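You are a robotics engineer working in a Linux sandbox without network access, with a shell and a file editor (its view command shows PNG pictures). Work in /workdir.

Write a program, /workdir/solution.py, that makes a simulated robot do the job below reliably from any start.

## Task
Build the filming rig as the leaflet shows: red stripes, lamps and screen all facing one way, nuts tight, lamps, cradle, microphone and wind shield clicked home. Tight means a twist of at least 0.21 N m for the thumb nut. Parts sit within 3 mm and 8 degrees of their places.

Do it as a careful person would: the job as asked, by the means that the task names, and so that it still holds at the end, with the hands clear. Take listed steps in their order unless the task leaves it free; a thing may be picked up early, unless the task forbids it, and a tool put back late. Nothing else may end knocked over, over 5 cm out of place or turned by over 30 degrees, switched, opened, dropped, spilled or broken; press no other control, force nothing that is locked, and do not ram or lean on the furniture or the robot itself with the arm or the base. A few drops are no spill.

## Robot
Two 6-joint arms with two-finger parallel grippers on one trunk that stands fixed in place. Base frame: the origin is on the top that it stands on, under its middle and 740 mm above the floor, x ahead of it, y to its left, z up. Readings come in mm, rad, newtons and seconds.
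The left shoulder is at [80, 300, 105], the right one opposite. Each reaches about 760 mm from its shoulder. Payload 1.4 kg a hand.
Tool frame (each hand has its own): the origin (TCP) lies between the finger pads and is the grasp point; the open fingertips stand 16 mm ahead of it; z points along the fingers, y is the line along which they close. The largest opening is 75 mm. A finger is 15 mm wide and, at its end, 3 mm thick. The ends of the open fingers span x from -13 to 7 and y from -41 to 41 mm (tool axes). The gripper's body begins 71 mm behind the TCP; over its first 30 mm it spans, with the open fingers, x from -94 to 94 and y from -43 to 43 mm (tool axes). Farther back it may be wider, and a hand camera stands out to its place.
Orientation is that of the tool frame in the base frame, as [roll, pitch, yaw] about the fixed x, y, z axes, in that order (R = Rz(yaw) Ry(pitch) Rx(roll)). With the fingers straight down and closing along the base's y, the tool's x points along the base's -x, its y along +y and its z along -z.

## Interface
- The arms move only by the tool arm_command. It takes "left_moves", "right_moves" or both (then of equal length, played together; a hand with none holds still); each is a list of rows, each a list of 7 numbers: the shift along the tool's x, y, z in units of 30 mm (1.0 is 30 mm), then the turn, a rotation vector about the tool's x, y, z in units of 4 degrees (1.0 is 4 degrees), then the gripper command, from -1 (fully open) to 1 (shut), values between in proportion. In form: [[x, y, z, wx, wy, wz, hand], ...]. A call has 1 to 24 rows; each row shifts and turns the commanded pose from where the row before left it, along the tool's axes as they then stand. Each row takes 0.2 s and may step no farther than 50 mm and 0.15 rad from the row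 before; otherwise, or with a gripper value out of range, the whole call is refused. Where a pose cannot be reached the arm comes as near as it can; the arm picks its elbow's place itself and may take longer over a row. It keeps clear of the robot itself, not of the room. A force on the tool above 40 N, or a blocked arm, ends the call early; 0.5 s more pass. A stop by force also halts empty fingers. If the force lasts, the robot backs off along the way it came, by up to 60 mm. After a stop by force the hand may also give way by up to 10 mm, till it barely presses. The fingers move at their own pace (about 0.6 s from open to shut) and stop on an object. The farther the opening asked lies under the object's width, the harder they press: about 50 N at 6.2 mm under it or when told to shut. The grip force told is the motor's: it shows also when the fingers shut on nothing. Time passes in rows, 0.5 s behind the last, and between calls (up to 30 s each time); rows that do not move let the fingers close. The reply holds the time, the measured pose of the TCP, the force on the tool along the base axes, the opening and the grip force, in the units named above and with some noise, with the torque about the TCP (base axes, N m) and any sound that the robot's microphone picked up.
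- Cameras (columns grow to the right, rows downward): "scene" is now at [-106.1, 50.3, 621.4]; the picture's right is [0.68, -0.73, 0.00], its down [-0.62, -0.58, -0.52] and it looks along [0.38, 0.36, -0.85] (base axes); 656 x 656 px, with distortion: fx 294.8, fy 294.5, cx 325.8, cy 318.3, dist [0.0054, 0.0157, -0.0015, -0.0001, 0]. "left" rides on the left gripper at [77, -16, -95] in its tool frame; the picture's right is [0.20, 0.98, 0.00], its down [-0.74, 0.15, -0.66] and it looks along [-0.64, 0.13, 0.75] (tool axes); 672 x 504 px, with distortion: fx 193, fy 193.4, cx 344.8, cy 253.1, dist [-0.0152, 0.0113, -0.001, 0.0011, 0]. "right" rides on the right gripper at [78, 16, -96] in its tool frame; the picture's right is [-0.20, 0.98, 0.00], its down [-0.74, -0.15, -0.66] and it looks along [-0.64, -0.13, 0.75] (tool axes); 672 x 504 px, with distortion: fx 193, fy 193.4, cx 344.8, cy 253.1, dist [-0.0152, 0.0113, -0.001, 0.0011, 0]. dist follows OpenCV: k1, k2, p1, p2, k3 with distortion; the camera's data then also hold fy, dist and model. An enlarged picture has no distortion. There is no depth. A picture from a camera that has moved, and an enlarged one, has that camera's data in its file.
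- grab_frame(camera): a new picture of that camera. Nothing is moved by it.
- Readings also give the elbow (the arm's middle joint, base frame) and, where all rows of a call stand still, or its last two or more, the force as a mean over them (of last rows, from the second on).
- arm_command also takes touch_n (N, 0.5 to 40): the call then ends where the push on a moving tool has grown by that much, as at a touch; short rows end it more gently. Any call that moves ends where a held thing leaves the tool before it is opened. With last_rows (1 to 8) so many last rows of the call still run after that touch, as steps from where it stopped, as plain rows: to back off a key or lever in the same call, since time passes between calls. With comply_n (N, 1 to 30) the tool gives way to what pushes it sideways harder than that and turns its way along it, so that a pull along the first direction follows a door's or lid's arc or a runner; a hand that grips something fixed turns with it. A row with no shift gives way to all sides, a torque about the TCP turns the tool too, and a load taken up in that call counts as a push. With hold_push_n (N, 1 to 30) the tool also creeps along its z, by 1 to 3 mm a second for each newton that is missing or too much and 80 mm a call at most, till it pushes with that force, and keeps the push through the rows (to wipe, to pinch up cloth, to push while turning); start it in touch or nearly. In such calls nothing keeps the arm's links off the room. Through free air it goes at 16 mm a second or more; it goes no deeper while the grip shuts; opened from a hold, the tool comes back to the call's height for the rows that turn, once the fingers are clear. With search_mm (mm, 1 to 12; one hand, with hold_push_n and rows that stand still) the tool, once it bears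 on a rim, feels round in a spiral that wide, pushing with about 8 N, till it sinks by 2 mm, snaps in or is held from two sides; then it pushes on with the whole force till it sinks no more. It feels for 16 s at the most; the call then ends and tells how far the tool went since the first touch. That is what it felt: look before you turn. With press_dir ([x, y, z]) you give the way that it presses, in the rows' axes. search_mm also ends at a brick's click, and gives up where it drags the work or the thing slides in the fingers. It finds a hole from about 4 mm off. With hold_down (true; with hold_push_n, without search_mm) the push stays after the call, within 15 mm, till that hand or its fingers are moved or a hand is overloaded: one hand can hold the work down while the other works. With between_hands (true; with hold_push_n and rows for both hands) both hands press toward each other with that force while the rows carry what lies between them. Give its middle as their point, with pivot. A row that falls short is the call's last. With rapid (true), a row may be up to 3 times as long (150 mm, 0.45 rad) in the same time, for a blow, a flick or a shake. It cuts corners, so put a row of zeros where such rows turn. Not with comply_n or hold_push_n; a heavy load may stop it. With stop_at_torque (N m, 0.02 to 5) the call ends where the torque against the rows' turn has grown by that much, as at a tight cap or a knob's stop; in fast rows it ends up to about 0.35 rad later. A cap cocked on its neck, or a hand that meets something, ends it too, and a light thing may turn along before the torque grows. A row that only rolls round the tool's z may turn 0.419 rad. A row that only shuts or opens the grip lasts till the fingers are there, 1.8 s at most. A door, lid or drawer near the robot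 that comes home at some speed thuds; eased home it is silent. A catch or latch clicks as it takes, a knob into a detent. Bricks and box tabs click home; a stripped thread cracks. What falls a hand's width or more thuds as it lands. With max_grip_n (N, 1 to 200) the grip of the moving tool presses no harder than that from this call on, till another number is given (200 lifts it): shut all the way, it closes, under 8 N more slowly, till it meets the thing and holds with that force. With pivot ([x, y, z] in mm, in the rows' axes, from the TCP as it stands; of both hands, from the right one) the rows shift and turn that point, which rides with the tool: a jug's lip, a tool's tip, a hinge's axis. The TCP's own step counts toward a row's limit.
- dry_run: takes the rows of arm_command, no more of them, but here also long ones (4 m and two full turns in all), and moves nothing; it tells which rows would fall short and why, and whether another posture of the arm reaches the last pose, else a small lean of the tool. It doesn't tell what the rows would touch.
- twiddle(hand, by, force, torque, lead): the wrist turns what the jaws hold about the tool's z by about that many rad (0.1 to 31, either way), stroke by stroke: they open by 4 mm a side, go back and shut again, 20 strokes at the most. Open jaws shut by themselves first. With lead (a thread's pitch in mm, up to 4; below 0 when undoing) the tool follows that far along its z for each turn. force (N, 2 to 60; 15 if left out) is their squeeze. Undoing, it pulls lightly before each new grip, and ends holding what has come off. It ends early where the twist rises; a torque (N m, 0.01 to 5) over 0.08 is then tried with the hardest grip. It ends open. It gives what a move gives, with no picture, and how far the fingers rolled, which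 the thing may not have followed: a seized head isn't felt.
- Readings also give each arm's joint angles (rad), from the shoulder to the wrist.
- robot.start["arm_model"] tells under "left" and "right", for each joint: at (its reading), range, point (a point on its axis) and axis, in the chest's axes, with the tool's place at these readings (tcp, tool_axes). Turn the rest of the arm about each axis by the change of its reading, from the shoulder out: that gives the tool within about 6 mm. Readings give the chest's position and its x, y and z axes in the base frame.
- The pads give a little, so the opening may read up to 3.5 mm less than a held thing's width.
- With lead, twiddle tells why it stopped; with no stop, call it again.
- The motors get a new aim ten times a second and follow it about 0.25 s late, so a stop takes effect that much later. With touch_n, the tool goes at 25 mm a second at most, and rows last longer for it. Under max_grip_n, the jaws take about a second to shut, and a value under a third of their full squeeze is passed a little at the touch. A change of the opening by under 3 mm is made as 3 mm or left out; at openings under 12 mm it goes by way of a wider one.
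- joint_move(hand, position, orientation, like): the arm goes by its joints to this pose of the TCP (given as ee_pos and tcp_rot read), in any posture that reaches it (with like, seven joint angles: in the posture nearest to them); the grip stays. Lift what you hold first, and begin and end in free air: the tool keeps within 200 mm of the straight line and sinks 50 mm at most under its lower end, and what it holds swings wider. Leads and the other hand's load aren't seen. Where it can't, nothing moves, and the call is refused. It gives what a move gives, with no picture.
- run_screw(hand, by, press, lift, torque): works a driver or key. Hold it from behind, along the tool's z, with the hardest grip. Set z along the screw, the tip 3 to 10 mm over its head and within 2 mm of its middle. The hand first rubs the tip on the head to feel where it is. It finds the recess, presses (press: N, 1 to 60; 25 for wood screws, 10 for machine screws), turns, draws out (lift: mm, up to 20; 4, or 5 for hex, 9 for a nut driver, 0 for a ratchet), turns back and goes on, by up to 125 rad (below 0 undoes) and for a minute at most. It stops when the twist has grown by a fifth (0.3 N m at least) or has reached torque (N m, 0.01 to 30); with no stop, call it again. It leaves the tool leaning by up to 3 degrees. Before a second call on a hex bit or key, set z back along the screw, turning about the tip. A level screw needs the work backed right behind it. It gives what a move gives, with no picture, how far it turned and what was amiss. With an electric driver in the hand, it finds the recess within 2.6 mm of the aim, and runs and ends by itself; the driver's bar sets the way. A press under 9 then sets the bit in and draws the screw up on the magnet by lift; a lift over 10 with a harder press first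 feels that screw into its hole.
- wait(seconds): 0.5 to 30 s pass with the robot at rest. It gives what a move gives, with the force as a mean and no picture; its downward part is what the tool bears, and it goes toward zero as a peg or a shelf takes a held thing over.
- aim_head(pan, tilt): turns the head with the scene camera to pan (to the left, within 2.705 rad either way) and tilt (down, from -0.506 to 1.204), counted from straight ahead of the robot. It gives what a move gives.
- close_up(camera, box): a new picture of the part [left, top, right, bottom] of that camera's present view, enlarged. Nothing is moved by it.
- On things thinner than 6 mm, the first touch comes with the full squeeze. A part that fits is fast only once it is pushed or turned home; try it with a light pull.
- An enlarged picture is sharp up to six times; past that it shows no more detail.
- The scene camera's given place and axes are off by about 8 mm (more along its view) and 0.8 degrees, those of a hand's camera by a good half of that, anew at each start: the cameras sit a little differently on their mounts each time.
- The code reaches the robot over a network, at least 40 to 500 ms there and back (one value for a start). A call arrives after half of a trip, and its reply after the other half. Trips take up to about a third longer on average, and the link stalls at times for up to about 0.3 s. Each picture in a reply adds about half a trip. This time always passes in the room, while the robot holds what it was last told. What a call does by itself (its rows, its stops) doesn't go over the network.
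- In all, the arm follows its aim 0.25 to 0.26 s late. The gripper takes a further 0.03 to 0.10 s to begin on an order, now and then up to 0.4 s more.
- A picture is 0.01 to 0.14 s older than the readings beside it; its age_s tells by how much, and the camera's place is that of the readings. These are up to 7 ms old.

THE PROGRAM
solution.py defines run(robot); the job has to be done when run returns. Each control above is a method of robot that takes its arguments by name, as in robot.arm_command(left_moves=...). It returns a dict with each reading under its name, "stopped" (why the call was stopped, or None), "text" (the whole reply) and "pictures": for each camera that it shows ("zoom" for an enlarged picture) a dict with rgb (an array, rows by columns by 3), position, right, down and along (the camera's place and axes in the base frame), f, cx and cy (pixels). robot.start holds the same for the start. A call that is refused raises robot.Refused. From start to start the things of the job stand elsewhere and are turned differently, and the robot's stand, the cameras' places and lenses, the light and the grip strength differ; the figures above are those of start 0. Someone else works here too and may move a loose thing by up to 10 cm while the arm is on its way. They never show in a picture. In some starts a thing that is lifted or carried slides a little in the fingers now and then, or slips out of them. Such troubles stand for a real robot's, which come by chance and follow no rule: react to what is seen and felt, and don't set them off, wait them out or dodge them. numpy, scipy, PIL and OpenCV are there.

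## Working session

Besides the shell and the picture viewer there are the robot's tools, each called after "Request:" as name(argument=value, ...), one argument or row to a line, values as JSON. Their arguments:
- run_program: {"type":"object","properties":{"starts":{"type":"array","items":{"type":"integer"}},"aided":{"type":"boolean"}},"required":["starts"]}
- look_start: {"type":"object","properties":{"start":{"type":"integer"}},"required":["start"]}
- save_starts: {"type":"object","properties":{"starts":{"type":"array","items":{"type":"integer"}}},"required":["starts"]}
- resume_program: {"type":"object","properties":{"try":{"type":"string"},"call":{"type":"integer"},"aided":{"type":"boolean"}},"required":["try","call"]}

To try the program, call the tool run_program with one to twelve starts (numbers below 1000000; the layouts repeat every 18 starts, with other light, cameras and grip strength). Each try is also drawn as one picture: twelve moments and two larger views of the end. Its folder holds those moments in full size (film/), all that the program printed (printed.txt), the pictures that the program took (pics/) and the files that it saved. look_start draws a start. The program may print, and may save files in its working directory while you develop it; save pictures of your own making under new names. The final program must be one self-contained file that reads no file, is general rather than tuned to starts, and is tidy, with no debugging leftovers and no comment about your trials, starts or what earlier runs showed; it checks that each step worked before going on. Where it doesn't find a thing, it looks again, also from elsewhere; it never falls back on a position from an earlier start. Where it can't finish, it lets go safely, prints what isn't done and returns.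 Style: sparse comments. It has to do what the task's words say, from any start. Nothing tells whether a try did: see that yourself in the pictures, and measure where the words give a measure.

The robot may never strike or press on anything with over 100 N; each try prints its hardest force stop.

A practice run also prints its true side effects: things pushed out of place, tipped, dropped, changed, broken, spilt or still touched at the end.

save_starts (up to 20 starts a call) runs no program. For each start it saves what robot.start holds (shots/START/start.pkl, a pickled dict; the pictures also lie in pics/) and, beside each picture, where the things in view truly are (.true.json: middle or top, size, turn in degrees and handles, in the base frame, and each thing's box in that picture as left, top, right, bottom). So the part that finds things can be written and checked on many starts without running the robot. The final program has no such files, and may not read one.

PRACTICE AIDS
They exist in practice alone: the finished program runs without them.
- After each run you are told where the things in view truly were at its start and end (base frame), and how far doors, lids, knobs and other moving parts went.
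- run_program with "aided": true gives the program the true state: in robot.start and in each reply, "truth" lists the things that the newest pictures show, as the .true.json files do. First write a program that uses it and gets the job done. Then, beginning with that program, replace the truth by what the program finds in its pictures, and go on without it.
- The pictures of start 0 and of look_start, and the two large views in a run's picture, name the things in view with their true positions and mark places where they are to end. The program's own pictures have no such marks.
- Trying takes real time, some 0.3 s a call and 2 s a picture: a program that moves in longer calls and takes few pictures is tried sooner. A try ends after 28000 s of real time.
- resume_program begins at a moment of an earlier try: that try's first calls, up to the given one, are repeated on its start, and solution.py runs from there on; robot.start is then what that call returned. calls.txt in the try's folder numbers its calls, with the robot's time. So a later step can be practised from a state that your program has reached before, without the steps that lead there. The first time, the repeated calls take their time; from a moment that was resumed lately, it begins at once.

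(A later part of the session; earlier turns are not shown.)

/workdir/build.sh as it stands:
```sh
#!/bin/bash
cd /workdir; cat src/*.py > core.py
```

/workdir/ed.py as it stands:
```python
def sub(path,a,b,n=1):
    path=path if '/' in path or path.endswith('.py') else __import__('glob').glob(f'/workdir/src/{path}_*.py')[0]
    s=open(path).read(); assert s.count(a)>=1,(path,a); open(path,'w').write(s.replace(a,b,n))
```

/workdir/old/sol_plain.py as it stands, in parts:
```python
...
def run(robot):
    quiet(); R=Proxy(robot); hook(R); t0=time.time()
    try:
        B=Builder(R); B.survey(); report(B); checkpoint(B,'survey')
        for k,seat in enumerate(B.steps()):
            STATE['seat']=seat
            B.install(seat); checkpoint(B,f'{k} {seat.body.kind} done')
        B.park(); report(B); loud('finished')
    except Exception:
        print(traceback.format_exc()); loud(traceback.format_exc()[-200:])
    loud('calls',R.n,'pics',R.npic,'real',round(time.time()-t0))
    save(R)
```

```bash
cd /workdir; cat src/68_scene.py src/60_eye.py
```

```text
LOOKOUTS = [(310, 360, 70), (300, 130, 20), (200, 50, -120), (310, 250, -70), (370, 520, -20), (220, 670, 110),
            (400, 660, 40), (420, 60, -40), (410, 300, 0), (300, -60, -60), (230, 500, 60), (330, 780, 70)]
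LEFT_ASIDE = tool_pose((240, 600, 180), 60, 20)


def around(points, margin):
    return np.vstack([points + margin * way for way in (EX, -EX, EY, -EY)])


class Scene:
    """The arms, the things of the job, and the ways to look at them."""

    def __init__(self, robot):
        self.world = world = World()
        self.arms = self.left, self.right = Arm(robot, world, "left"), Arm(robot, world, "right")
        self.eyes, self.right_calibrated = {arm: Eye(robot, world, arm.side, arm.camera) for arm in self.arms}, False
        for arm, eye in self.eyes.items():
            eye.fit(eye.lens, arm.fingers, 0.35)
        self.head = Eye(robot, world, "scene", world.add("head", None, pose_of(robot.start["pictures"]["scene"]), 8, 0.8))
        world.loosen(self.head.camera, 0, (0, 0, 3), frame(self.left.chain.foot))
        self.base, self.bar, self.remote, self.shield = map(world.add, ("base", "bar", "remote", "shield"))
        self.nuts = [world.add("nut"), world.add("nut")]
        self.trays = lamp_tray, phone_tray = world.add("lamp tray"), world.add("phone tray")

        def slotted(kind, tray, *place):
            body = world.add(kind, tray, frame(place), (0.4, 0.4, 0.1), (0.7, 0.7, len(PARTS[kind].turns) == 1))
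            body.homes.append((tray, body.local))
            return body

        self.lamps = [slotted("lamp", lamp_tray, -50, y, 8) for y in (48, -48)]
        self.batteries = [slotted("battery", lamp_tray, 10, y, 4) for y in (-48, 48)]
        self.filters = [slotted("filter", lamp_tray, 60, y, 4) for y in (-48, 48)]
        self.phone, self.cradle = slotted("phone", phone_tray, -60, 0, 4), slotted("cradle", phone_tray, -5, 0, 8)
        self.tubes = [slotted("tube", phone_tray, 55, y, 4) for y in (0, 62)]
        self.microphone = slotted("microphone", phone_tray, 55, -62, 8)

    def standing(self):
        """The things that stand on the table, the large ones first."""
        things = [b for b in self.world.bodies if b.parent is None and b.kind not in ("tool", "head")]
        return sorted(things, key=lambda b: -np.ptp(b.shape.corners[:, :2], axis=0).prod())

    def other(self, arm):
        return self.right if arm is self.left else self.left

    def holder(self, body):
        return next((arm for arm in self.arms if body.parent is arm.tool), None)

    def lose(self, body):
        body.astray = body.pose
        self.world.put(body, None, None, 0, 0)

    def make_way(self, arm):
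        """Takes the other hand out of the space between the arms."""
        other, aside = self.other(arm), self.right.home if arm is self.left else LEFT_ASIDE
        if norm(between(other.pose, aside)[:3]) > 80:
            other.travel(aside)

    def look(self, arm, points=None):
        """Takes a picture and follows all that is known in it; a wide one is searched for the rest."""
        world, eye = self.world, self.eyes[arm]
        view = eye.picture(points)
        self.view, self.looker = view, arm
        holder = self.holder(self.shield)
        self.shield.shape = shield_shape(self.shield.local[1, :3], holder.gap + 1) if holder else SHAPES["shield"]
        found = [b for b in self.standing() if b.local is not None]
        for body in sorted(found, key=lambda b: eye.uncovered(view, world.family(b)).sum()):
            self.follow_standing(arm, body)
        for body in world.bodies:
            if body.kind in PARTS and self.holder(body):
                self.follow_held(eye, view, body)
        for body in self.standing() if points is None else ():
            if (body.local is None or body.misses) and body.astray is None and eye.find(view, body):
                body.misses = 0
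                self.doubt_overlaps(body)

    def follow_standing(self, arm, body):
        world, eye, level = self.world, self.eyes[arm], frame(body.middle)

        def loosen():
            arm.fade(0)
            world.loosen(body, (2, 2, 0), (0, 0, 10 if body.kind == "nut" else 1.5), level)

        if body.kind in PARTS:
            world.loosen(body, (0.6, 0.6, 0), (0, 0, 3 if body.kind == "nut" else 0), level)
        body.share = eye.fit(self.view, world.family(body), doubts=[(0.85, loosen)])
        if body.share > 0.55:
            body.misses = 0
        elif body.share < 0.5 and eye.in_plain_view(self.view, body):
            body.misses += 1

    def follow_held(self, eye, view, body):
        """A held part may have slid between the pads."""
        world, holder = self.world, self.holder(body)

        def slid(shift, turn, by=0):
            def loosen():
                body.local = frame(R=rot(EY * by * DEG)) @ body.local
                world.loosen(body, (shift, 0.5, shift), (1, turn, 1), holder.pose)
                if eye is self.eyes[self.other(holder)]:
                    world.loosen(body, 3, 2)
            return loosen

        world.loosen(body, (0.2, 0, 0.2), (0, 0.3, 2 * (body.kind == "nut")), holder.pose)
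        doubts = [(0.85, slid(3, 4)), (0.75, slid(9, 8))] + [(0.6, slid(9, 8, by)) for by in (-20, 20, -40, 40)]
        body.share = eye.fit(view, [body], doubts=doubts)

    def look_with_head(self, body):
        """A second view of a part that is held over the rig."""
        world, head = self.world, self.head
        view = head.picture(around(np.vstack([body.corners, self.bar.corners, self.base.corners]), 25))
        world.loosen(head.camera, 1, 0.1)
        if head.fit(view, world.family(self.base), 0.4) >= 0.4:
            self.follow_held(head, view, body)

    def doubt_overlaps(self, body):
        room = Obstacles(self.world.family(body))
        for other in self.standing():
            if other is not body and other.local is not None and room.gap(cloud([other], frame()), table=False) < -3:
                other.misses += 1

    def close_look(self, arm, body, down=0):
        self.look(arm, around(np.vstack([body.corners, body.corners - down * EZ]), 14))

    def sees(self, arm, body, shift=1, turn=5):
        """Whether the last picture bears out a body's pose, or one within some doubt of it."""
        eye = self.eyes[arm]
        if eye.agreement(self.view, body) < 0.72:
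            eye.fit(self.view, [body], doubts=[(1, lambda: self.world.loosen(body, shift, turn))])
        return not eye.agreement(self.view, body) < 0.58

    def look_from_above(self, arm, x, y, heading):
        """Brings the camera over a place, heading about one way, and looks."""
        poses, costs = [], []
        for turn in range(-90, 91, 30):
            for height in (205, 235, 265):
                at = np.r_[x, y, height] - apply(frame(yaw=heading + turn), (50, 0, 0))
                out = unit((at - arm.chain.foot) * (1, 1, 0))
                for lean in range(0, 55, 5):
                    poses.append(twisted(tool_pose(at, heading + turn, 0), np.r_[0, 0, 0, np.cross(out, EZ) * lean * DEG], at))
                    costs.append(abs(turn) / 3 + lean + height / 10)
        q = arm.joints_for(poses)
        costs = np.where((arm.chain.room(q) > 3) & (arm.chain.self_gap(q) > 10), costs, np.inf)
        self.make_way(arm)
        for k in np.argsort(costs):
            if costs[k] < np.inf and arm.clearance(poses[k]) >= 20:
                arm.travel(poses[k])
                self.look(arm)
                return True

    def look_at(self, arm, body):
        self.look_from_above(arm, *body.middle[:2], arm.bearing(body.middle))

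    def locate(self, body):
        """Searches for a thing that is not found yet, or was not seen where it had been."""
        if body.local is not None and not body.misses:
            return
        last = body.astray if body.local is None else body.pose
        places = list(LOOKOUTS)
        if last is not None:
            places.sort(key=lambda place: norm(place[:2] - last[:2, 3]))
            places.insert(0, (*last[:2, 3], self.left.bearing(last[:3, 3])))
        for place in places + [np.add(place, (0, 0, 70)) for place in places] if body.astray is None else ():
            self.look_from_above(self.left, *place)
            if body.local is not None and not body.misses:
                return
        last = frame(LOOKOUTS[0][:2] + (0,)) if last is None else last
        if body.kind not in PARTS or not any(self.search(body, last, np.add(places, (0, 0, turn))) for turn in (0, 70)):
            raise Lost(f"the {body.kind} is not to be found")

    def search(self, body, last, places):
        """Looks for a part that may have fallen: first where it was, then for its outline all over the table."""
        arm = self.left
        self.world.put(body, None, None, 0, 0)
        body.astray, tried = last, []
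        for place in places:
            if not self.look_from_above(arm, *place):
                continue
            scan = Scan(self.eyes[arm], self.view, body, np.r_[place[:2], 0], 5)
            found = scan.lying(np.add(spots((-130, 0, 130), (-130, 0, 130), 0), np.r_[place[:2], 0]), 65)
            likely = [apply(pose, body.shape.middle) for pose in scan.apart(found, 3, 40, body.shape.middle[None])]
            for at in likely + [np.minimum(apply(last, body.shape.middle), (np.inf, np.inf, 30))]:
                if all(norm(at[:2] - other[:2]) > 25 for other in tried):
                    tried.append(at)
                    if self.make_out(arm, body, at, last):
                        return True
        return False

    def make_out(self, arm, body, at, last):
        """Tells whether a part lies at a place, and how; views from two sides have to agree on it."""
        eye, guesses, verdicts = self.eyes[arm], None, []
        for turn in (-35, 45, -90, 100):
            self.world.put(body, None, None, 0, 0)
            if self.look_from_above(arm, *at[:2], arm.bearing(at) + turn) and eye.hidden(around(at + 10 * EZ, 12)) < 0.5:
                self.look(arm, around(at, norm(np.ptp(body.shape.corners, axis=0)) / 2 + 25))
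                guesses = self.weigh(body, guesses or self.first_guesses(body, at, last), last) or guesses
                verdicts.append(body.local is not None and eye.agreement(self.view, body) > 0.6
                                and self.overlap(body) < (5 if verdicts else 10))
                if sum(verdicts) == 2:
                    body.misses = 0
                    return True
                if not verdicts[0] or len(verdicts) == 3:
                    break
        self.world.put(body, None, None, 0, 0)

    def overlap(self, body):
        """How deep a part would be in other things or the table, unless it is in its slot or seat."""
        if any(norm((home - body.pose)[:2, 3]) < 6 for home in body.known_homes()):
            return 0
        things = self.world.things(but=body)
        return -min(Obstacles(things).gap(cloud([body], frame()), 0), Obstacles([body]).gap(cloud(things, frame()), 0, False))

    def first_guesses(self, body, at, last):
        scan = Scan(self.eyes[self.looker], self.view, body, at, 3)
        poses = scan.apart(scan.leaning(scan.lying([at], 30)), 8, 5)
        middle = frame(body.shape.middle)
        poses += [poses[0] @ middle @ frame(R=rot(np.pi * axis)) @ inv(middle) for axis in (EX, EY, EZ)]
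        poses += [T for T in (last, *body.known_homes()) if norm((apply(T, body.shape.middle) - at)[:2]) < 60]
        return [(0, pose) for pose in poses]

    def weigh(self, body, guesses, last):
        """Fits each guess to the picture and adds to its score; the world is left with the best."""
        world, eye = self.world, self.eyes[self.looker]
        first, weighed = world.save(), []
        for score, pose in guesses:
            world.put(body, None, pose, 0, 0)
            world.loosen(body, 2.5, 4, frame(body.middle))
            eye.fit(self.view, [body], 0, [(0.9, lambda: world.loosen(body, (4, 4, 10), 12, frame(body.middle)))])
            ayes, votes = eye.votes(self.view, body)
            turned = norm(between(last, body.pose)[3:]) if len(PARTS[body.kind].turns) == 1 else lean_of(inv(last) @ body.pose) * DEG
            if ayes > 0.4 * votes:
                score += (ayes - 0.4 * votes) * (1 - 0.04 * turned) / max(1, self.overlap(body) / 4)
                weighed.append((score, body.pose, world.save()))
            world.restore(first)
        weighed.sort(key=lambda guess: -guess[0])
        if weighed:
            world.restore(weighed[0][2])
        return [guess[:2] for guess in weighed]

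    def survey(self):
        for place in LOOKOUTS[:6]:
            self.look_from_above(self.left, *place)
        for body in self.standing():
            self.locate(body)

    def calibrate_right(self):
        """Lets the right hand look at what the left one has found, to learn its own errors."""
        if not self.right_calibrated:
            for place in ((230, -40, 60), (260, 60, 100), (300, 120, 20), (200, 150, 70)):
                self.look_from_above(self.right, *place)
            self.right_calibrated = True

    def free_spot(self, arm, body):
        """A place on the table, well within reach, with room round it."""
        room = Obstacles(self.world.things(but=body))
        places = np.mgrid[150:420:15, -400:700:15, 10:11].reshape(3, -1).T
        reach = norm(places - arm.chain.foot, axis=1)
        places = places[(reach > 260) & (reach < 390)]
        costs = [norm(at - body.pose[:3, 3]) / 10 - room.gap(at + np.outer((0, 40, 80), EZ), 70, table=False) for at in places]
        return frame(places[np.argmin(costs)] * (1, 1, 0))


SIGNS = {
    "base": (12, range(-180, 180, 6), [("grey", (-66, 54), both(126)), ("red", (59, 67), both(124))]),
    **dict.fromkeys(("lamp tray", "phone tray"), (20, range(-90, 90, 6), [("wood", both(81), both(91))])),
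    "bar": (14, range(-90, 90, 2), [("red", (13, 18), both(153))]),
    "remote": (18, range(-90, 90, 15), [("grey", both(4), both(4, -11)), ("grey", both(4), both(4, 11))]),
    "nut": (11, [0], [("brass", both(11), both(11))]),
    "shield": (18, [0], [("yellow", both(13), both(13))]),
}
TABLE, CELL = np.array([(-60, -360), (660, 1060)]), 2.0


class Eye:
    """Looks with a camera and tells the world what it sees."""

    def __init__(self, robot, world, name, camera):
        self.robot, self.world, self.name, self.camera = robot, world, name, camera
        first = robot.start["pictures"][name]
        self.white = self.table_colour(View(first, camera, 1))
        self.lens = View(first, camera, self.white)

    def table_colour(self, view):
        grid = np.mgrid[200:450:5, -300:300:5, 0:1].reshape(3, -1).T + view.pose[1, 3] * EY
        uv, depth = view.project(grid)
        rgb = view.rgb[tuple(uv[view.inside(uv) & (depth > 0)].astype(int).T[::-1])]
        level = rgb.min(1)
        return np.median(rgb[level > np.percentile(level, 55)], axis=0)

    def picture(self, points=None):
        """A new picture, enlarged to hold these points if any are given."""
        for arm in self.world.limbs:
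            arm.pause()
        robot, size = self.robot, self.lens.size
        if points is None:
            picture = robot.grab_frame(camera=self.name)["pictures"][self.name]
        else:
            uv = self.lens.project(points)[0].clip(0, size)
            half = size * np.clip((np.ptp(uv, axis=0) / size).max() / 2 + 0.02, 1 / 10, 0.5)
            middle = ((uv.min(0) + uv.max(0)) / 2).clip(half, size - half)
            picture = robot.close_up(camera=self.name, box=[int(v) for v in np.r_[middle - half, middle + half]])["pictures"]["zoom"]
        return View(picture, self.camera, self.white)

    def fit(self, view, bodies, least=0.5, doubts=()):
        """Fits bodies; a fit under `least` is not taken in.

        Each doubt, a share and a function that loosens the state, is tried as well while the fit is under that share.
        """
        world = self.world
        first = world.save()
        best = world.fit(view, bodies), world.save()
        for enough, loosen in doubts:
            if not best[0] > enough:
                world.restore(first)
                loosen()
                share = world.fit(view, bodies)
                if share > np.nan_to_num(best[0]) + 0.06:
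                    best = share, world.save()
        world.restore(best[1] if best[0] >= least else first)
        return best[0]

    def votes(self, view, body):
        """The votes of a body's edges that it is where it is thought to be, and all of their votes."""
        e = Edges(view, [body], [b for b in self.world.known() if b is not self.camera])
        if len(e.uv) < 12:
            return np.nan, np.nan
        scale = view.f[0] / e.depth
        e.measure(3 + scale)
        vote = np.bincount(e.edge)[e.edge] ** -0.5
        return e.match(0 * scale, np.maximum(1.3, 0.6 * scale))[1] @ vote, vote.sum()

    def agreement(self, view, body):
        return np.divide(*self.votes(view, body))

    def hidden(self, points):
        """The share of some points that things stand in front of."""
        eye = self.camera.pose[:3, 3]
        return np.any([b.shape.hides(apply(inv(b.pose), points), apply(inv(b.pose), eye), 0) for b in self.world.things()
                       if b.kind != "head"], axis=0).mean()

    def in_plain_view(self, view, body):
        uv, depth = view.project(apply(body.pose, body.shape.skin))
        others = [b for b in self.world.known() if b not in self.world.family(body) and b is not self.camera]
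        free = self.uncovered(view, others)[tuple(uv.clip(0, view.size - 1).astype(int).T[::-1])]
        return np.mean((free > 0) & (depth > 25) & (depth < 350)) > 0.5

    def uncovered(self, view, bodies):
        """Where the picture is valid and shows none of these bodies."""
        mask = view.valid.copy()
        for b in bodies:
            for _, corners in b.shape.solids:
                uv, depth = view.project(apply(b.pose, corners))
                if (depth > 5).sum() > 2:
                    hull = cv2.convexHull(uv[depth > 5].clip(-3000, 3000).astype(np.int32))
                    cv2.fillConvexPoly(mask, hull, 0)
        return cv2.erode(mask, np.ones((5, 5), np.uint8))

    def sightings(self, view, sign, others):
        """The likeliest (score, x, y, yaw) of a pattern of paints, on a top view of the table."""
        height, yaws, patches = sign
        x, y = np.meshgrid(*(np.arange(lo, hi, CELL) for lo, hi in TABLE.T))
        uv, depth = view.project(np.dstack([x, y, 0 * x + height]))
        uv = np.where(depth[..., None] > 30, uv, -9).astype(np.float32)
        eye = view.pose[:3, 3]
        seen = cv2.remap(self.uncovered(view, others), uv, None, cv2.INTER_NEAREST, borderValue=0)
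        seen = np.float32(seen * (np.hypot(x - eye[0], y - eye[1]) < 1.7 * eye[2]))
        if not seen.any():
            return []
        rgb = cv2.remap(view.rgb, uv, None, cv2.INTER_LINEAR)
        layers = np.float32(np.dstack([seen] + [paint_match(rgb, paint) * seen for paint, _, _ in patches]))
        left, top, w, h = cv2.boundingRect(np.uint8(seen))
        middle, n = np.array([left + w / 2, top + h / 2]), int(np.hypot(w, h) / 2)
        pad = int(max(np.abs([xs, ys]).max() for _, xs, ys in patches) / CELL) + 16
        found = []
        for yaw in yaws:
            R = rot(EZ * yaw * DEG)[:2, :2]
            turned = cv2.warpAffine(layers, np.c_[R, middle - R @ (n + pad, n + pad)], (2 * (n + pad),) * 2,
                                    flags=cv2.INTER_LINEAR | cv2.WARP_INVERSE_MAP)
            sums = cv2.integral(turned, sdepth=cv2.CV_32F)

            def total(xs, ys, grow, layer):
                (x0, x1), (y0, y1) = np.rint((np.array([xs, ys]) + (-grow, grow)) / CELL + 0.5).astype(int) + pad
                parts = [sums[j:j + 2 * n:2, i:i + 2 * n:2, [0, layer]] for j in (y0, y1) for i in (x0, x1)]
                return parts[0] - parts[1] - parts[2] + parts[3], (x1 - x0) * (y1 - y0)

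            score = 1
            for k, (_, xs, ys) in enumerate(patches):
                gap = 4 + 0.04 * min(np.ptp(xs), np.ptp(ys))
                (inner, area), (near, near_area), (far, far_area) = (total(xs, ys, i * gap, k + 1) for i in range(3))
                ring, ring_area = far - near, far_area - near_area
                on = inner[..., 1] / np.maximum(inner[..., 0], 0.7 * area)
                off = ring[..., 1] / np.maximum(ring[..., 0], 1)
                score = score * (on - 1.6 * off).clip(0) ** (1 / len(patches)) * (ring[..., 0] > 0.4 * ring_area)
            score = np.float32(score)
            for i, j in np.argwhere((score > 0.2) & (score == cv2.dilate(score, np.ones((9, 9)))))[:50]:
                found.append((score[i, j], *TABLE[0] + CELL * (middle + R @ (2 * j - n, 2 * i - n)), yaw))
        apart = []
        for sighting in sorted(found, reverse=True):
            at = np.array(sighting[1:3])
            if np.abs(at - TABLE).min() > 110 and all(norm(at - other[1:3]) > 25 + (pad - 16) * CELL / 2 for other in apart):
                apart.append(sighting)
        return [sighting for sighting in apart[:3] if sighting[0] > 0.55 * apart[0][0]]

    def find(self, view, body):
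        """Searches a picture for a thing that stands on the table."""
        world = self.world
        first, group = world.save(), world.family(body)
        others = [b for b in world.known() if b not in group and b is not self.camera]
        best = (0.55 if body.kind in PARTS else 0.48), first
        for _, x, y, yaw in self.sightings(view, SIGNS[body.kind], others):
            turns = (0, 90, 180, 270) if "tray" in body.kind else (0, 180) if body.kind in ("bar", "remote") else (0,)
            for turn in sorted(turns, key=lambda turn: abs(wrap(yaw + turn))):
                world.restore(first)
                pose = frame((x, y, 0), yaw=yaw + turn)
                if body.kind == "bar" and turn:
                    pose = pose @ frame((-30.4, 0, 0))
                world.put(body, None, pose, (60, 60, 0), (0, 0, 0 if body.kind == "shield" else 20))
                across = np.linalg.svd([pose[:3, 3] - self.camera.pose[:3, 3]])[2][1:]
                rows = world.relative(body, self.camera, pose[:3, 3])
                world.measure(np.vstack([across @ rows[:3], rows[5]]), np.zeros(3), (4, 4, 4 * DEG))
                share = world.fit(view, group)
                if share > best[0] + 0.04:
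                    best = share, world.save()
                if best[0] > 0.62:
                    break
        world.restore(best[1])
        return best[1] is not first
```

```bash
cd /workdir; cat src/55_motion.py src/50_world.py
```

```text
class Trouble(Exception):
    """A step that did not work."""


class Lost(Trouble):
    """A thing that no search has found."""


def tool_pose(point, heading, tilt):
    """Fingers down, leaning by tilt toward the heading; the camera is on the side behind."""
    return frame(point, rot(EZ * heading * DEG) @ rot(-EY * tilt * DEG) @ np.diag([-1.0, 1, -1]))


def cloud(bodies, T):
    """Points on the skin of some bodies, in the frame T."""
    return np.vstack([apply(inv(T) @ b.pose, b.shape.skin) for b in bodies])


class Obstacles:
    def __init__(self, bodies, T=frame()):
        self.items = []
        for b in bodies:
            corners = apply(inv(T), b.corners)
            self.items.append((inv(b.pose) @ T, b.shape, corners.min(0), corners.max(0)))

    def gap(self, points, most=20.0, table=True):
        """The least distance of some points from these bodies and the table."""
        lo, hi = points.min(0), points.max(0)
        most = min(most, lo[2]) if table else most
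        for T, shape, low, high in self.items:
            reach = max(most, 0)
            if (lo < high + reach).all() and (hi > low - reach).all():
                near = ((points > low - reach) & (points < high + reach)).all(1)
                most = min(most, shape.distance(apply(T, points[near]), reach))
        return most


class Arm(Limb):
    """Moves a tool to true poses, as far as the arm's errors are known.

    The joints are springs, so the arm presses by aiming its joints past a target posture.
    """
    STIFFNESS = np.array([80.0, 80, 80, 10, 10, 10])

    def __init__(self, robot, world, side):
        super().__init__(world, Chain(robot.start, side), side)
        self.robot, self.hand, self.width, self.grasp, self.heard = robot, -1.0, 0, None, ""
        self.take(robot.start)
        self.rest()
        self.home = tool_pose(self.chain.foot + (350, 0, 150), 0, 10)

    @property
    def pose(self):
        return self.tool.pose

    @property
    def holds(self):
        return self.squeeze > 1.5 and self.gap > 0.4 * self.width > 0

    def bearing(self, point):
        return np.arctan2(*(point - self.chain.foot)[1::-1]) / DEG

    def rest(self):
        """Takes it that the command is where the tool is."""
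        self.aim, self.target, self.trim, self.lead = self.read, self.q, np.zeros(6), np.zeros(6)

    def take(self, reply):
        self.reply, self.read, self.gap = reply, pose_in(reply, self.side), reply[self.side + "_finger_gap"]
        self.squeeze = reply[self.side + "_grasp_force"]
        self.heard += str(reply.get("heard", ""))
        self.update(self.read)
        self.open_to(self.gap)
        self.settled = False

    def pause(self):
        """Reads the arm anew once it has stopped creeping."""
        if not self.settled:
            self.take(self.robot.wait(seconds=0.5))
            self.settled = True

    def play(self, postures, **options):
        rows = []
        for T in self.chain.forward(np.reshape(postures, (-1, 6)))[0]:
            T = twisted(T, self.trim, T[:3, 3])
            start, twist = self.aim, between(self.aim, T)
            n = int(max(norm(twist[:3]) / 48, norm(twist[3:]) / 0.145)) + 1
            for k in range(n):
                step = inv(self.aim) @ twisted(start, twist * (k + 1) / n, start[:3, 3])
                rows.append([float(v) for v in (*step[:3, 3] / 30, *rotvec(step[:3, :3]) / (4 * DEG), self.hand)])
                self.aim = self.aim @ step
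            self.aim = T
        for i in range(0, len(rows), 24):
            try:
                self.take(self.robot.arm_command(**{self.side + "_moves": rows[i:i + 24]}, **options))
                reason = "it has slipped out" if self.width and not self.holds else self.reply["stopped"]
            except self.robot.Refused as refusal:
                reason = f"refused: {refusal}"
            if reason:
                self.rest()
                self.sync()
                raise Trouble(reason)

    def sync(self):
        """Sets the robot's command to the aim anew, since rows only count from the command."""
        angles = Rotation.from_matrix(self.aim[:3, :3]).as_euler("xyz")
        with suppress(self.robot.Refused):
            self.take(self.robot.joint_move(hand=self.side, position=self.aim[:3, 3].tolist(), orientation=angles.tolist(),
                                            like=list(self.reply[self.side + "_joint angles"])))

    def aim_fingers(self, gap):
        self.hand = float(np.clip(1 - gap / 37.5, -1, 1))

    def grip(self, gap, width=0, force=200):
        """Sets the opening; a width is that of a part to be held. A light grip is slow to shut."""
        self.aim_fingers(gap)
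        self.width = 0
        with suppress(Trouble):
            self.play([self.target + self.lead] * (1 if force == 200 else 18), max_grip_n=force)
        self.width, self.trim = width, np.zeros(6)

    def twist(self, axis, point):
        """The torque in N m that the joints' springs bring to bear about an axis; friction takes some."""
        turned = twisted(self.tool_at(self.target), np.r_[0, 0, 0, axis * DEG], point)
        way = (self.joints_for(turned, self.target)[0] - self.target) / DEG
        return self.STIFFNESS * (self.target + self.lead - self.q) @ way

    def follow(self, poses, push=0.0, at=None, **options):
        """Goes through poses close to each other, and ends pressing down at a point with a force."""
        q = self.joints_for(poses, self.target)
        if not np.isfinite(q).all():
            raise Trouble("a pose is out of reach")
        T, points, axes = self.chain.forward(q[-1] + self.bend(q[-1]))
        torque = (np.cross((T[:3, 3] if at is None else at) - points, -EZ * push / 1000) * axes).sum(1)
        lead = torque / self.STIFFNESS
        steps = max(len(q), int(np.abs(lead - self.lead).max() / (2 * DEG)) + 1)
        q = q[np.minimum(np.arange(steps), len(q) - 1)] + np.linspace(self.lead, lead, steps + 1)[1:]
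        self.target, self.lead = q[-1] - lead, lead
        self.play(q, **options)

    def move(self, goal, step=10.0, **options):
        start = self.tool_at(self.target)
        twist = between(start, goal)
        n = int(max(norm(twist[:3]) / step, norm(twist[3:]) / (step * 0.006))) + 1
        self.follow([twisted(start, twist * (k + 1) / n, start[:3, 3]) for k in range(n)], **options)

    def learn(self, most=14.0):
        """Makes up, from the next move on, for what sag and friction have left of a free move."""
        self.pause()
        miss = between(self.read, self.chain.forward(self.target)[0])
        if norm(miss[:3]) > most:
            raise Trouble("something is in the hand's way")
        self.trim = self.trim + 0.7 * miss

    def settle(self, goal, within=0.6, tries=3):
        for _ in range(tries):
            self.move(goal)
            self.learn()
            if norm(between(self.pose, goal)[:3]) < within:
                break

    def travel(self, goal, wary=False):
        """Goes by the joints to a pose, around all that is known to stand in the way."""
        end = self.joints_for(goal)[0]
        if self.chain.room(end) < 0:
            raise Trouble("a pose is out of reach")
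        path = (wary or self.side == "right") and self.route(self.q, end, 35) or self.route(self.q, end, 14)
        if not path:
            raise Trouble("there is no clear way for the arm")
        legs = [[]]
        for a, b in pairwise(path):
            n = int(1.5 * self.length(a, b) / 36) + 2
            if len(legs[-1]) + n > 24:
                legs.append([])
            t = np.arange(1, n + 1) / n
            legs[-1] += list(a + np.outer(t * t * (3 - 2 * t), b - a))
        self.sync()
        self.target, self.lead = end, np.zeros(6)
        for leg in filter(len, legs):
            self.play(leg)
        self.learn(25)

    def rise(self, by):
        goal = shifted(self.pose, by * EZ)
        self.move(self.leaned(goal, goal[:3, 3]), step=6)

    def draw_back(self, by):
        self.move(self.pose @ frame(-by * EZ), step=6)

    def leaned(self, pose, pivot, axis=None, room=1.5):
        """The pose, leaned outward about a point as far as the wrist needs to reach it."""
        outward = np.cross(pose[:3, 3] - self.chain.foot, EZ)
        axis = unit(outward if axis is None else axis * (axis @ outward))
        poses = [twisted(pose, np.r_[0, 0, 0, axis * lean * DEG], pivot) for lean in np.r_[0:6:0.5, 6:25]]
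        rooms = self.chain.room(self.joints_for(poses))
        return poses[np.argmax(rooms >= min(room, rooms.max()))]

    @cache
    def opened(self, gap):
        """The bare hand at an opening, in the tool's frame: points on its skin, and its solids."""
        hand = [self.tool, self.camera, *self.fingers]
        self.open_to(min(75, gap))
        points, solids = cloud(hand, self.pose), Obstacles(hand, self.pose)
        self.open_to(self.gap)
        return points, solids

    def surroundings(self):
        """Points on the hand and its load, in the tool's frame, and all else that is known."""
        carried = self.world.family(self.tool)
        return cloud(carried, self.pose), Obstacles([b for b in self.world.known() if b not in carried])

    def clearance(self, pose):
        points, room = self.surroundings()
        return room.gap(apply(pose, points))

    def length(self, a, b):
        """How far the tool goes between two postures, with a turn of one radian as 260 mm."""
        T = self.chain.forward(np.linspace(a, b, 9))[0]
        turns = norm(rotvec(T[1:, :3, :3] @ T[:-1, :3, :3].swapaxes(1, 2)), axis=1)
        return 8 * max(norm(np.diff(T[:, :3, 3], axis=0), axis=1).max(), 260 * turns.max())

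    def above(self, q):
        """Ways up or back from a posture, each a list of postures; the tool leans out where it must."""
        T = self.tool_at(q)
        out = unit((T[:3, 3] - self.chain.foot) * (1, 1, 0))
        backs = self.joints_for([T @ frame(-back * EZ) for back in (60, 120)], q)
        backs = [[b] for b in backs[self.chain.room(backs) > 1]]
        ways = [[]]
        for rise in (20, 50, 90, 140, 200):
            poses = [twisted(T, np.r_[rise * EZ + away * out, np.cross(out, EZ) * lean * DEG], T[:3, 3])
                     for away, lean in ((0, 0), (0, 8), (15, 8), (0, 16), (25, 16), (10, 25), (50, 25), (30, 35), (80, 35), (80, 50))]
            found = self.joints_for(poses, q)
            found = found[(self.chain.room(found) > 1) & (self.chain.self_gap(found) > 4)]
            if len(found):
                ways += [way + [found[0]] for way in ways[:3]]
        return ways + backs + [back + way for back in backs for way in ways[1:] if len(way) == 1][-3:]

    def route(self, start, end, margin):
        points, room = self.surroundings()
        ends = self.tool_at(np.array([start, end]))
        tight = np.array([room.gap(apply(T, points), margin + 6) for T in ends]) - 2.5

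        @cache
        def slack(a, b):
            q = np.linspace(a, b, int(self.length(a, b) / 10) + 2)
            least = min(0, self.chain.self_gap(q).min() - min(2, self.chain.self_gap(np.array([start, end])).min()))
            for T in self.tool_at(q):
                away = norm(ends[:, :3, 3] - T[:3, 3], axis=1)
                least = min(least, room.gap(apply(T, points), margin) - min(margin, *(tight + 0.12 * away)))
                if least < -6:
                    break
            return least

        paths = [[start, *up, *down[::-1], end] for up in self.above(start) for down in self.above(end)]
        paths.sort(key=lambda path: norm(np.diff(path, axis=0) * (1, 1, 1, 0.6, 0.4, 0.2), axis=1).sum() + 0.05 * len(path))
        best = -6, None
        for path in paths:
            least = 0
            for a, b in sorted(pairwise(map(tuple, path)), key=lambda leg: norm(np.subtract(*leg))):
                least = min(least, slack(a, b))
                if least <= best[0]:
                    break
            if least > best[0]:
                best = least, path
            if least == 0:
                break
        return best[1]


class Body:
    """A thing whose pose is known relative to its parent; local is None until it has been found."""

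    def __init__(self, kind, slot, parent=None, local=None):
        self.kind, self.shape, self.slot = kind, SHAPES[kind], slot
        self.parent, self.local, self.share, self.misses = parent, local, np.nan, 0
        self.astray = None      # where it was last seen, once it has fallen
        self.homes = []         # (parent, local) of its slot and its seat
        self.top = self.shape.corners[:, 2].max()

    @property
    def pose(self):
        return self.local if self.parent is None else self.parent.pose @ self.local

    @property
    def corners(self):
        return apply(self.pose, self.shape.corners)

    @property
    def middle(self):
        return apply(self.pose, self.shape.middle)

    @property
    def root(self):
        return self if self.parent is None else self.parent.root

    def known_homes(self):
        return [parent.pose @ local for parent, local in self.homes if parent.root.local is not None]


class Limb:
    """Where an arm truly is: its readings, corrected by offsets, sag, a fading drift and a tilted stand."""
    DRIFT = np.array([0.15, 0.15, 0.15, 0.25, 0.25, 0.25]) * DEG

    def __init__(self, world, chain, side):
        self.side = side
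        self.world, self.chain, self.q, self.errors = world, chain, chain.at, np.zeros((4, 6))
        later = bool(world.limbs)
        self.slot = world.grow(np.r_[np.array([3 * later, 3, 3, 3, 3, 3, 0, 0.2, 0.2, 1, 1, 0]) * DEG, self.DRIFT,
                                     8 * later, 8 * later, 4, DEG, DEG, 0])
        world.limbs.append(self)
        self.tool = world.add("tool", local=self.tool_at(self.q))
        self.camera = world.add("camera", self.tool, chain.mount, 4.5, 0.3)
        self.fingers = [world.add(f"{side} finger {k}", self.tool, frame()) for k in (-1, 1)]

    def bend(self, q):
        return self.errors[0] + self.errors[1] * self.chain.load(q) + self.errors[2]

    def stand(self):
        return twisted(frame(), self.errors[3], self.chain.foot)

    def tool_at(self, q):
        return self.stand() @ self.chain.forward(q + self.bend(q))[0]

    def joints_for(self, poses, seed=None):
        """The joint readings at which the tool truly has these poses."""
        true = self.chain.solve(inv(self.stand()) @ np.reshape(poses, (-1, 4, 4)), seed)
        return true - self.bend(true - self.bend(true))

    def update(self, reading):
        q = self.chain.solve(reading, self.q, np.inf)[0]
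        self.fade(np.exp(-norm(q - self.q) / 0.6))
        self.q, self.tool.local = q, self.tool_at(q)

    def fade(self, keep):
        cov, drift = self.world.cov, slice(self.slot.start + 12, self.slot.start + 18)
        self.errors = self.errors * np.c_[[1, 1, keep, 1]]
        cov[drift] *= keep
        cov[:, drift] *= keep
        cov[drift, drift] += np.diag(self.DRIFT ** 2 * (1 - keep ** 2))

    def open_to(self, gap):
        for finger, sign in zip(self.fingers, (-1, 1)):
            finger.local = frame(EY * sign * gap / 2)

    def motion(self):
        _, points, axes = self.chain.forward(self.q + self.bend(self.q))
        joints = np.c_[np.cross(points, axes), axes].T
        return np.c_[joints, joints * self.chain.load(self.q), joints, carrier(frame(self.chain.foot))]


class World:
    """One Kalman filter over the arms' errors, the cameras' mounts and the poses of all things."""

    def __init__(self):
        self.cov, self.limbs, self.bodies = np.zeros((0, 0)), [], []

    def grow(self, sigma):
        self.cov = block_diag(self.cov, np.diag(np.square(sigma)))
        return slice(len(self.cov) - len(sigma), len(self.cov))

    def add(self, kind, parent=None, local=None, shift=0, turn=0):
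        body = Body(kind, self.grow(np.zeros(6)), parent, local)
        self.bodies.append(body)
        self.loosen(body, shift, turn)
        return body

    def known(self):
        return [b for b in self.bodies if b.root.local is not None]

    def things(self, but=None):
        """What is known to stand about, without the hands and their loads."""
        return [b for b in self.known() if b.root.kind != "tool" and b is not but]

    def family(self, body):
        return [body] + [b for child in self.bodies if child.parent is body for b in self.family(child)]

    def loosen(self, body, shift, turn, axes=None):
        """Adds doubt to a body's pose, in mm and degrees, in its own frame or in the given one."""
        root = np.diag(np.r_[np.broadcast_to(shift, 3), np.broadcast_to(turn, 3) * DEG])
        if axes is not None:
            root = carrier(inv(body.pose) @ axes) @ root
        self.cov[body.slot, body.slot] += root @ root.T

    def put(self, body, parent, local, shift, turn):
        """Forgets where a body was and sets it at a place."""
        body.parent, body.local = parent, local
        self.cov[body.slot], self.cov[:, body.slot] = 0, 0
        self.loosen(body, shift, turn)

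    def attach(self, body, parent):
        """Hands a body over to another parent, with all that is known of its pose."""
        change = np.eye(len(self.cov))
        change[body.slot] = np.linalg.solve(carrier(body.pose), self.motion(body) - self.motion(parent))
        body.local = body.pose if parent is None else inv(parent.pose) @ body.pose
        body.parent = parent
        self.cov = change @ self.cov @ change.T

    def motion(self, body):
        """How a body's twist about the base frame's origin follows from a change of the state."""
        G = np.zeros((6, len(self.cov)))
        while body is not None:
            G[:, body.slot] = carrier(body.pose)
            for limb in self.limbs:
                if body is limb.tool:
                    G[:, limb.slot] = limb.motion()
            body = body.parent
        return G

    def relative(self, body, other, point):
        """How a body shifts at a point, and turns, relative to another one as the state changes."""
        return carrier(frame(-np.asarray(point))) @ (self.motion(body) - self.motion(other))

    def nudge(self, change):
        for b in self.known():
            b.local = b.local @ frame(change[b.slot][:3], rot(change[b.slot][3:]))
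        for limb in self.limbs:
            limb.errors = limb.errors + change[limb.slot].reshape(4, 6)
            limb.tool.local = limb.tool_at(limb.q)

    def measure(self, rows, miss, sigma):
        """Takes in that rows @ (change of state) is miss."""
        gain = np.linalg.solve(rows @ self.cov @ rows.T + np.diag(np.square(sigma)), rows @ self.cov).T
        self.cov = self.cov - gain @ rows @ self.cov
        self.nudge(gain @ miss)

    def save(self):
        return self.cov.copy(), [limb.errors for limb in self.limbs], [(b.parent, b.local) for b in self.bodies]

    def restore(self, saved):
        self.cov = saved[0].copy()
        for limb, errors in zip(self.limbs, saved[1]):
            limb.errors = errors
        for b, (parent, local) in zip(self.bodies, saved[2]):
            b.parent, b.local = parent, local

    def ways(self, bodies, camera):
        """The few independent changes of state, one sigma each, that move these bodies in the picture."""
        sigma = np.sqrt(np.diag(self.cov).clip(1e-14))
        values, vectors = np.linalg.eigh(self.cov / np.outer(sigma, sigma))
        root = sigma[:, None] * vectors * np.sqrt(values.clip(0))
        moves = np.vstack([self.relative(b, camera, b.middle)
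                           * np.repeat([1, np.ptp(b.shape.corners, axis=0).max() / 2], 3)[:, None] for b in bodies])
        _, size, directions = np.linalg.svd(moves @ root, full_matrices=False)
        return root @ directions[size > 0.03].T

    def fit(self, view, bodies):
        """Fits bodies to a picture's edges; returns how much of their outlines was found, 0 to 1."""
        first, ways = self.save(), self.ways(bodies, view.camera)
        blockers = [b for b in self.known() if b is not view.camera and "finger" not in bodies[0].kind]
        z, scatter = np.zeros(ways.shape[1]), np.eye(ways.shape[1])
        rng = np.random.default_rng(0)
        for turn in range(5):
            e = Edges(view, bodies, blockers)
            if len(e.uv) < 12:
                self.restore(first)
                return np.nan
            moves = np.array([(self.motion(b) - self.motion(view.camera)) @ ways for b in bodies])
            J = np.einsum("ij,ijk->ik", e.jacobian(), moves[e.owner])
            sigma = norm(J @ scatter, axis=1)
            scale = view.f[0] / e.depth
            last = turn == 4 or turn > 0 and np.median(sigma / scale) < 0.7
            e.measure(3 * sigma + 2 + 0.5 * scale)
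            fine = np.maximum(0.9 * e.step, 0.3 * scale)
            per_edge = np.bincount(e.edge)[e.edge]
            weight = 1 / ((0.5 * e.step) ** 2 + per_edge * (0.15 ** 2 + (0.15 * scale) ** 2))
            vote = per_edge ** -0.5

            def score(dz, width):
                return e.match(dz @ J.T, width)[1] @ vote - 0.25 * ((z + dz) ** 2).sum(1)

            dz, tries = np.zeros((1, len(z))), int(np.clip(200 * np.median(sigma / scale), 700, 4000))
            for narrow in () if last else (1, 0.4):
                draws = narrow * rng.normal(size=(tries, len(z))) @ scatter.T + dz[rng.integers(len(dz), size=tries)]
                draws = np.vstack([dz, draws])
                dz = draws[np.argsort(-score(draws, fine + 0.25 * narrow * sigma))[:12]]
            dz = np.vstack([dz, np.zeros_like(z)])
            for loose in (0.3, 0.2, 0.12, 0.06, 0.03, 0, 0, 0):
                where, agree = e.match(dz @ J.T, fine + loose * sigma)
                w = agree * weight
                H = (J.T * w[:, None]) @ J + np.eye(len(z))
                dz = np.linalg.solve(H, ((w * where) @ J - z)[..., None])[..., 0]
            best = score(dz, fine).argmax()
            z, cov = z + dz[best], np.linalg.inv(H[best])
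            scatter = np.linalg.cholesky(3 * cov + 0.25 ** (2 * turn + 2) * np.eye(len(z)))
            self.restore(first)
            self.nudge(ways @ z)
            if last:
                break
        self.cov = self.cov - ways @ (np.eye(len(z)) - cov) @ ways.T
        return float(e.match(J @ dz[best], 1.3 * fine)[1] @ vote / vote.sum())
```

```bash
cd /workdir; cat ed.py; cat dev.py; cat /tmp/n1.py 2>/dev/null | head -60
```

```text
def sub(path,a,b,n=1):
    path=path if '/' in path or path.endswith('.py') else __import__('glob').glob(f'/workdir/src/{path}_*.py')[0]
    s=open(path).read(); assert s.count(a)>=1,(path,a); open(path,'w').write(s.replace(a,b,n))
"""Dev harness: logs replies, draws fits, compares with truth."""
import sys,os,pickle,time,traceback
sys.path.insert(0,'/workdir')
import core
from core import *
np.set_printoptions(precision=2,suppress=True,linewidth=190)
class Proxy:
    def __init__(s,robot): s._r=robot; s.start=robot.start; s.Refused=robot.Refused; s.n=0; s.log=[]; s.truth={}; s.npic=0; s.times={}; s.note(robot.start)
    def note(s,r):
        if r.get('truth'): s.last_truth=r['truth']
    def __getattr__(s,k):
        if k.startswith('_'): raise AttributeError(k)
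        f=getattr(s._r,k)
        def call(**kw):
            s.n+=1; t=time.time(); r=f(**kw); s.note(r); s.times[k]=s.times.get(k,np.zeros(2))+(1,time.time()-t)
            if r.get('pictures'): s.npic+=1
            s.log.append((k,kw,r))
            if r.get('stopped') : print(f'   [{s.n}] STOP',r['stopped'])
            for key in r:
                if 'sound' in key or 'heard' in key: print(f'   [{s.n}] SOUND',key,r[key])
            return r
        return call
class Replay:
    class Refused(Exception): pass
    def __init__(s,path): s.start,s.rec=pickle.load(open(path,'rb')); s.i=0
    def __getattr__(s,k):
        if k.startswith('_'): raise AttributeError(k)
        def call(**kw):
            if s.i>=len(s.rec): raise SystemExit('end of log')
            if k=='wait' and s.rec[s.i][0]!='wait':
                STATE['R'].n-=1; return next(r for _,_,r in s.rec[s.i-1::-1] if 'left_ee_pos' in r)
            kk,_,r=s.rec[s.i]; s.i+=1
            if kk!=k: raise SystemExit(f'diverged at {s.i}: {k} vs {kk}')
            return r
        return call
def overlay(world,view,bodies,s=1):
    im=(255*np.clip(view.rgb*0.8,0,1)**(1/1.4)).astype('u1')
    if s!=1: im=cv2.resize(im,None,fx=s,fy=s,interpolation=cv2.INTER_CUBIC)
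    bl=[b for b in world.known() if b is not view.camera]
    if bodies:
        e=Edges(view,bodies,bl,most=4000)
        if len(e.uv):
            e.measure(np.full(len(e.uv),4.)); ag=e.match(np.zeros(len(e.uv)),np.maximum(1.0,0.4*view.f[0]/e.depth))[1]
            for (u,v),a in zip((e.uv+.5)*s-.5,ag):
                cv2.circle(im,(int(u*16),int(v*16)),11,(0,255,0) if a>.3 else (255,0,255),-1,cv2.LINE_AA,4)
    return im
STATE={'view':None,'R':None,'world':None,'out':'.','verbose':True}
def flush():
    v=STATE['view']
    if v is not None:
        w=STATE['world']
        im=overlay(w,v,[b for b in w.known() if b.kind not in('camera','tool')])
        cv2.imwrite(f"{STATE['out']}/ov{v.n:04d}.jpg",im[:,:,::-1],[1,90]); STATE['view']=None
def hook(R):
    STATE['R']=R
    if getattr(core,'_hooked',0): return
    core._hooked=1
    pic=Eye.picture
    def picture(s,*a,**k):
        flush(); v=pic(s,*a,**k); v.n=STATE['R'].n; STATE['view']=v; STATE['world']=s.world; return v
    Eye.picture=picture
    take=Arm.take
    def take2(s,r): flush(); take(s,r)
    Arm.take=take2
    play=Arm.play
    def play2(s,*a,**k):
        try: play(s,*a,**k)
        finally:
            seat=STATE.get('seat'); who='/'.join(f.name for f in traceback.extract_stack()[-4:-1])
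            held=seat is not None and seat.body.parent is s.tool and norm(seat.offset())<130
            print(f'  [{STATE["R"].n}] t{s.reply["time_s"]:.0f} {who} at',s.pose[:3,3].round(),'F',np.round(s.reply[s.side+'_force']),'gap',s.gap,s.squeeze,*(('OFF',seat.offset().round(1),(between(seat.pose,seat.body.pose)[3:]/DEG).round(1)) if held else ()),*extra(s.reply))
    Arm.play=play2
    fit=Eye.fit
    def fit2(s,view,bodies,*a,**k):
        b=bodies[0]; rel=inv(view.pose)@b.pose; t=time.time(); r=fit(s,view,bodies,*a,**k)
        d=between(b.pose,view.pose@rel)
        seat=STATE.get('seat')
        if r==r and (STATE['verbose']>1 or r<.45 or seat is not None and b in (seat.body.root,seat.body,seat.parent.root)): print(f'   [{getattr(view,"n",0)}] fit {b.kind}+{len(bodies)-1} {r:.2f} moved {-d[:3].round(1)} {norm(d[3:])/DEG:.1f}deg {time.time()-t:.1f}s')
        return r
    Eye.fit=fit2
    agreement=Eye.agreement
    def agreement2(s,view,body):
        r=agreement(s,view,body); print(f'   [{getattr(view,"n",0)}] agreement {body.kind} {r:.2f}'); return r
    Eye.agreement=agreement2
    twist=Arm.twist
    def twist2(s,*a):
        r=twist(s,*a); print(f'      twist {r:.2f} torque',s.reply[s.side+'_torque']); return r
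    Arm.twist=twist2
    find=Eye.find
    def find2(s,view,body,*a,**k):
        t=time.time(); r=find(s,view,body,*a,**k)
        if r or STATE['verbose']>1: print(f'   [{getattr(view,"n",0)}] find {body.kind} {r}',body.pose[:3,3].round() if r else '',round(yaw_of(body.pose)) if r else '',f'{time.time()-t:.1f}s')
        return r
    Eye.find=find2
def save(R,name='log.pkl'):
    flush(); pickle.dump((R.start,R.log),open(name,'wb'))
def report(B):
    for l in B.world.limbs: print('errors',l.errors[0]/DEG,l.errors[1]/DEG,l.errors[3]*[1,1,1,57,57,57],l.camera.local[:3,3])
    T=inv(B.base.pose) if B.base.local is not None else np.eye(4)
    for b in B.standing(): print('  ',b.kind,None if b.local is None else ((T@b.pose)[:3,3].round(1),float(round(yaw_of(T@b.pose),1))))
def quiet():
    STATE['stdout']=sys.stdout; sys.stdout=open('dev.txt','w',buffering=1)
def loud(*a):
    print(*a)
    if STATE.get('stdout') is not None: print(*a,file=STATE['stdout'])
class Pk(pickle.Pickler):
    def persistent_id(s,o):
        if isinstance(o,Proxy): return 'robot'
        if isinstance(o,Shape):
            for k,v in SHAPES.items():
                if v is o: return k
def checkpoint(B,tag):
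    flush(); R=STATE['R']
    with open(f'ck{R.n:04d}.pkl','wb') as f: Pk(f).dump(B)
    print(f'== [{R.n}] t={max(a.reply["time_s"] for a in B.world.limbs):.0f} {tag}')
def restore(R,run,n):
    import glob
    u=pickle.Unpickler(open(glob.glob(f'/workdir/runs/{run}*')[0]+f'/ck{n:04d}.pkl','rb')) if False else None
    class U(pickle.Unpickler):
        def persistent_load(s,k): return R if k=='robot' else SHAPES[k]
    R.n=n
    d=glob.glob(f'/workdir/runs/{run}*')[0]; B=U(open(d+f'/ck{n:04d}.pkl','rb')).load()
    if not hasattr(B,'head'):
        for a,e in B.eyes.items(): e.robot,e.name=R,a.side
        keep=R.start; R.start=pickle.load(open(d+'/log.pkl','rb'))[0]
        B.head=Eye(R,B.world,'scene',B.world.add('head',None,pose_of(R.start['pictures']['scene']),8,0.8)); R.start=keep
        B.world.loosen(B.head.camera,0,(0,0,3),frame(B.left.chain.foot))
    for a in B.arms: a.settled=False
    return B
def extra(r): return [l for l in r['text'].split('\n') if l and not l.startswith(('left_','right_','chest','head','time','left joints','right joints','truth'))]
def st(a,tag=''):
    print(f'  [{STATE["R"].n}] t{a.reply["time_s"]:.0f} {tag} read',a.read[:3,3].round(1),'lead',between(a.read,a.aim)[:3].round(1),'F',a.reply[a.side+'_force'],'gap',a.gap,*extra(a.reply))
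def rel(body,seat):
    d=between(seat,body.pose); return d[:3].round(2),(d[3:]/DEG).round(1)
def offline(run,n):
    """Builder from checkpoint n with a replay of the later calls."""
    import glob
    d=glob.glob(f'/workdir/runs/{run}*')[0]; rp=Replay(d+'/log.pkl'); R=Proxy(rp)
    first=int(open(d+'/first.txt').read()) if os.path.exists(d+'/first.txt') else 0
    os.makedirs('/tmp/ov',exist_ok=True); STATE['out']='/tmp/ov'; hook(R)
    B=restore(R,run,n); rp.i=n-first
    for a in B.arms: a.settled=False
    return B,R
def feed(B,R,upto,look=None):
    """Feeds logged replies to the world without planning; look(view) is called for each picture."""
    rp=R._r
    while R.n<upto and rp.i<len(rp.rec):
        k,kw,r=rp.rec[rp.i]; a=B.right if ('right_moves' in kw or kw.get('camera')=='right' or kw.get('hand')=='right') else B.left
        if k=='wait':
            r=R.wait(**kw)
            for a in B.arms: a.take(r); a.settled=True
        elif kw.get('camera')=='scene': B.look_with_head(B.phone)
        elif k in('grab_frame','close_up'):
            (look or B.look)(a,None if k=='grab_frame' else np.zeros((1,3)))
        else: a.take(getattr(R,k)(**kw))
import sys;sys.path.insert(0,'/workdir')
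from dev import *
so=sys.stdout
def show(B,seat,depth=0):
    b=seat.body; t0=time.time()
    if choose_grasp(B.left,b,seat.pose): print('   '*depth+'direct'); return
    try: a,g=B.plan_pick(seat)
    except Trouble as e: print('   '*depth,e); return
    if Relay(B.arms,b,seat.pose,6).from_table(): print('   '*depth+'relay',a.side); return
    c,rest=way_down(a,b,g,B.free_spot(a,b)); print('   '*depth+'from',b.pose[2,:3].round(1),a.side,'lay',round(c,1),rest[2,:3].round(1),rest[:3,3].round(),f'{time.time()-t0:.0f}s')
    if depth<3: B.world.put(b,None,rest,0,0); show(B,seat,depth+1)
for run,n,k in (('027_start18',1003,11),('027_start19',453,6),('027_start21',647,7),('027_start21',786,10)):
    sys.stdout=open('/tmp/ph.txt','w'); B,R=offline(run,n); seat=list(B.steps())[k]; b=seat.body; sys.stdout=so; B.right_calibrated=True
    print(run,b.kind,'overlap',B.overlap(b))
    if run[-2:]=='21': show(B,seat)
```

```bash
cd /workdir; python -c "
from ed import sub
sub('68','(5 if verdicts else 10)','(4 if verdicts else 10)')"; ./build.sh; cp core.py old/core_028.py; sed -i 's/B.install(seat); checkpoint/B.install(seat,6); checkpoint/' old/sol_plain.py; cp old/sol_plain.py solution.py; cat solution.py
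```

```text
import sys; sys.path.insert(0,'/workdir')
from dev import *
def run(robot):
    quiet(); R=Proxy(robot); hook(R); t0=time.time()
    try:
        B=Builder(R); B.survey(); report(B); checkpoint(B,'survey')
        for k,seat in enumerate(B.steps()):
            STATE['seat']=seat
            B.install(seat,6); checkpoint(B,f'{k} {seat.body.kind} done')
        B.park(); report(B); loud('finished')
    except Exception:
        print(traceback.format_exc()); loud(traceback.format_exc()[-200:])
    loud('calls',R.n,'pics',R.npic,'real',round(time.time()-t0))
    save(R)
```

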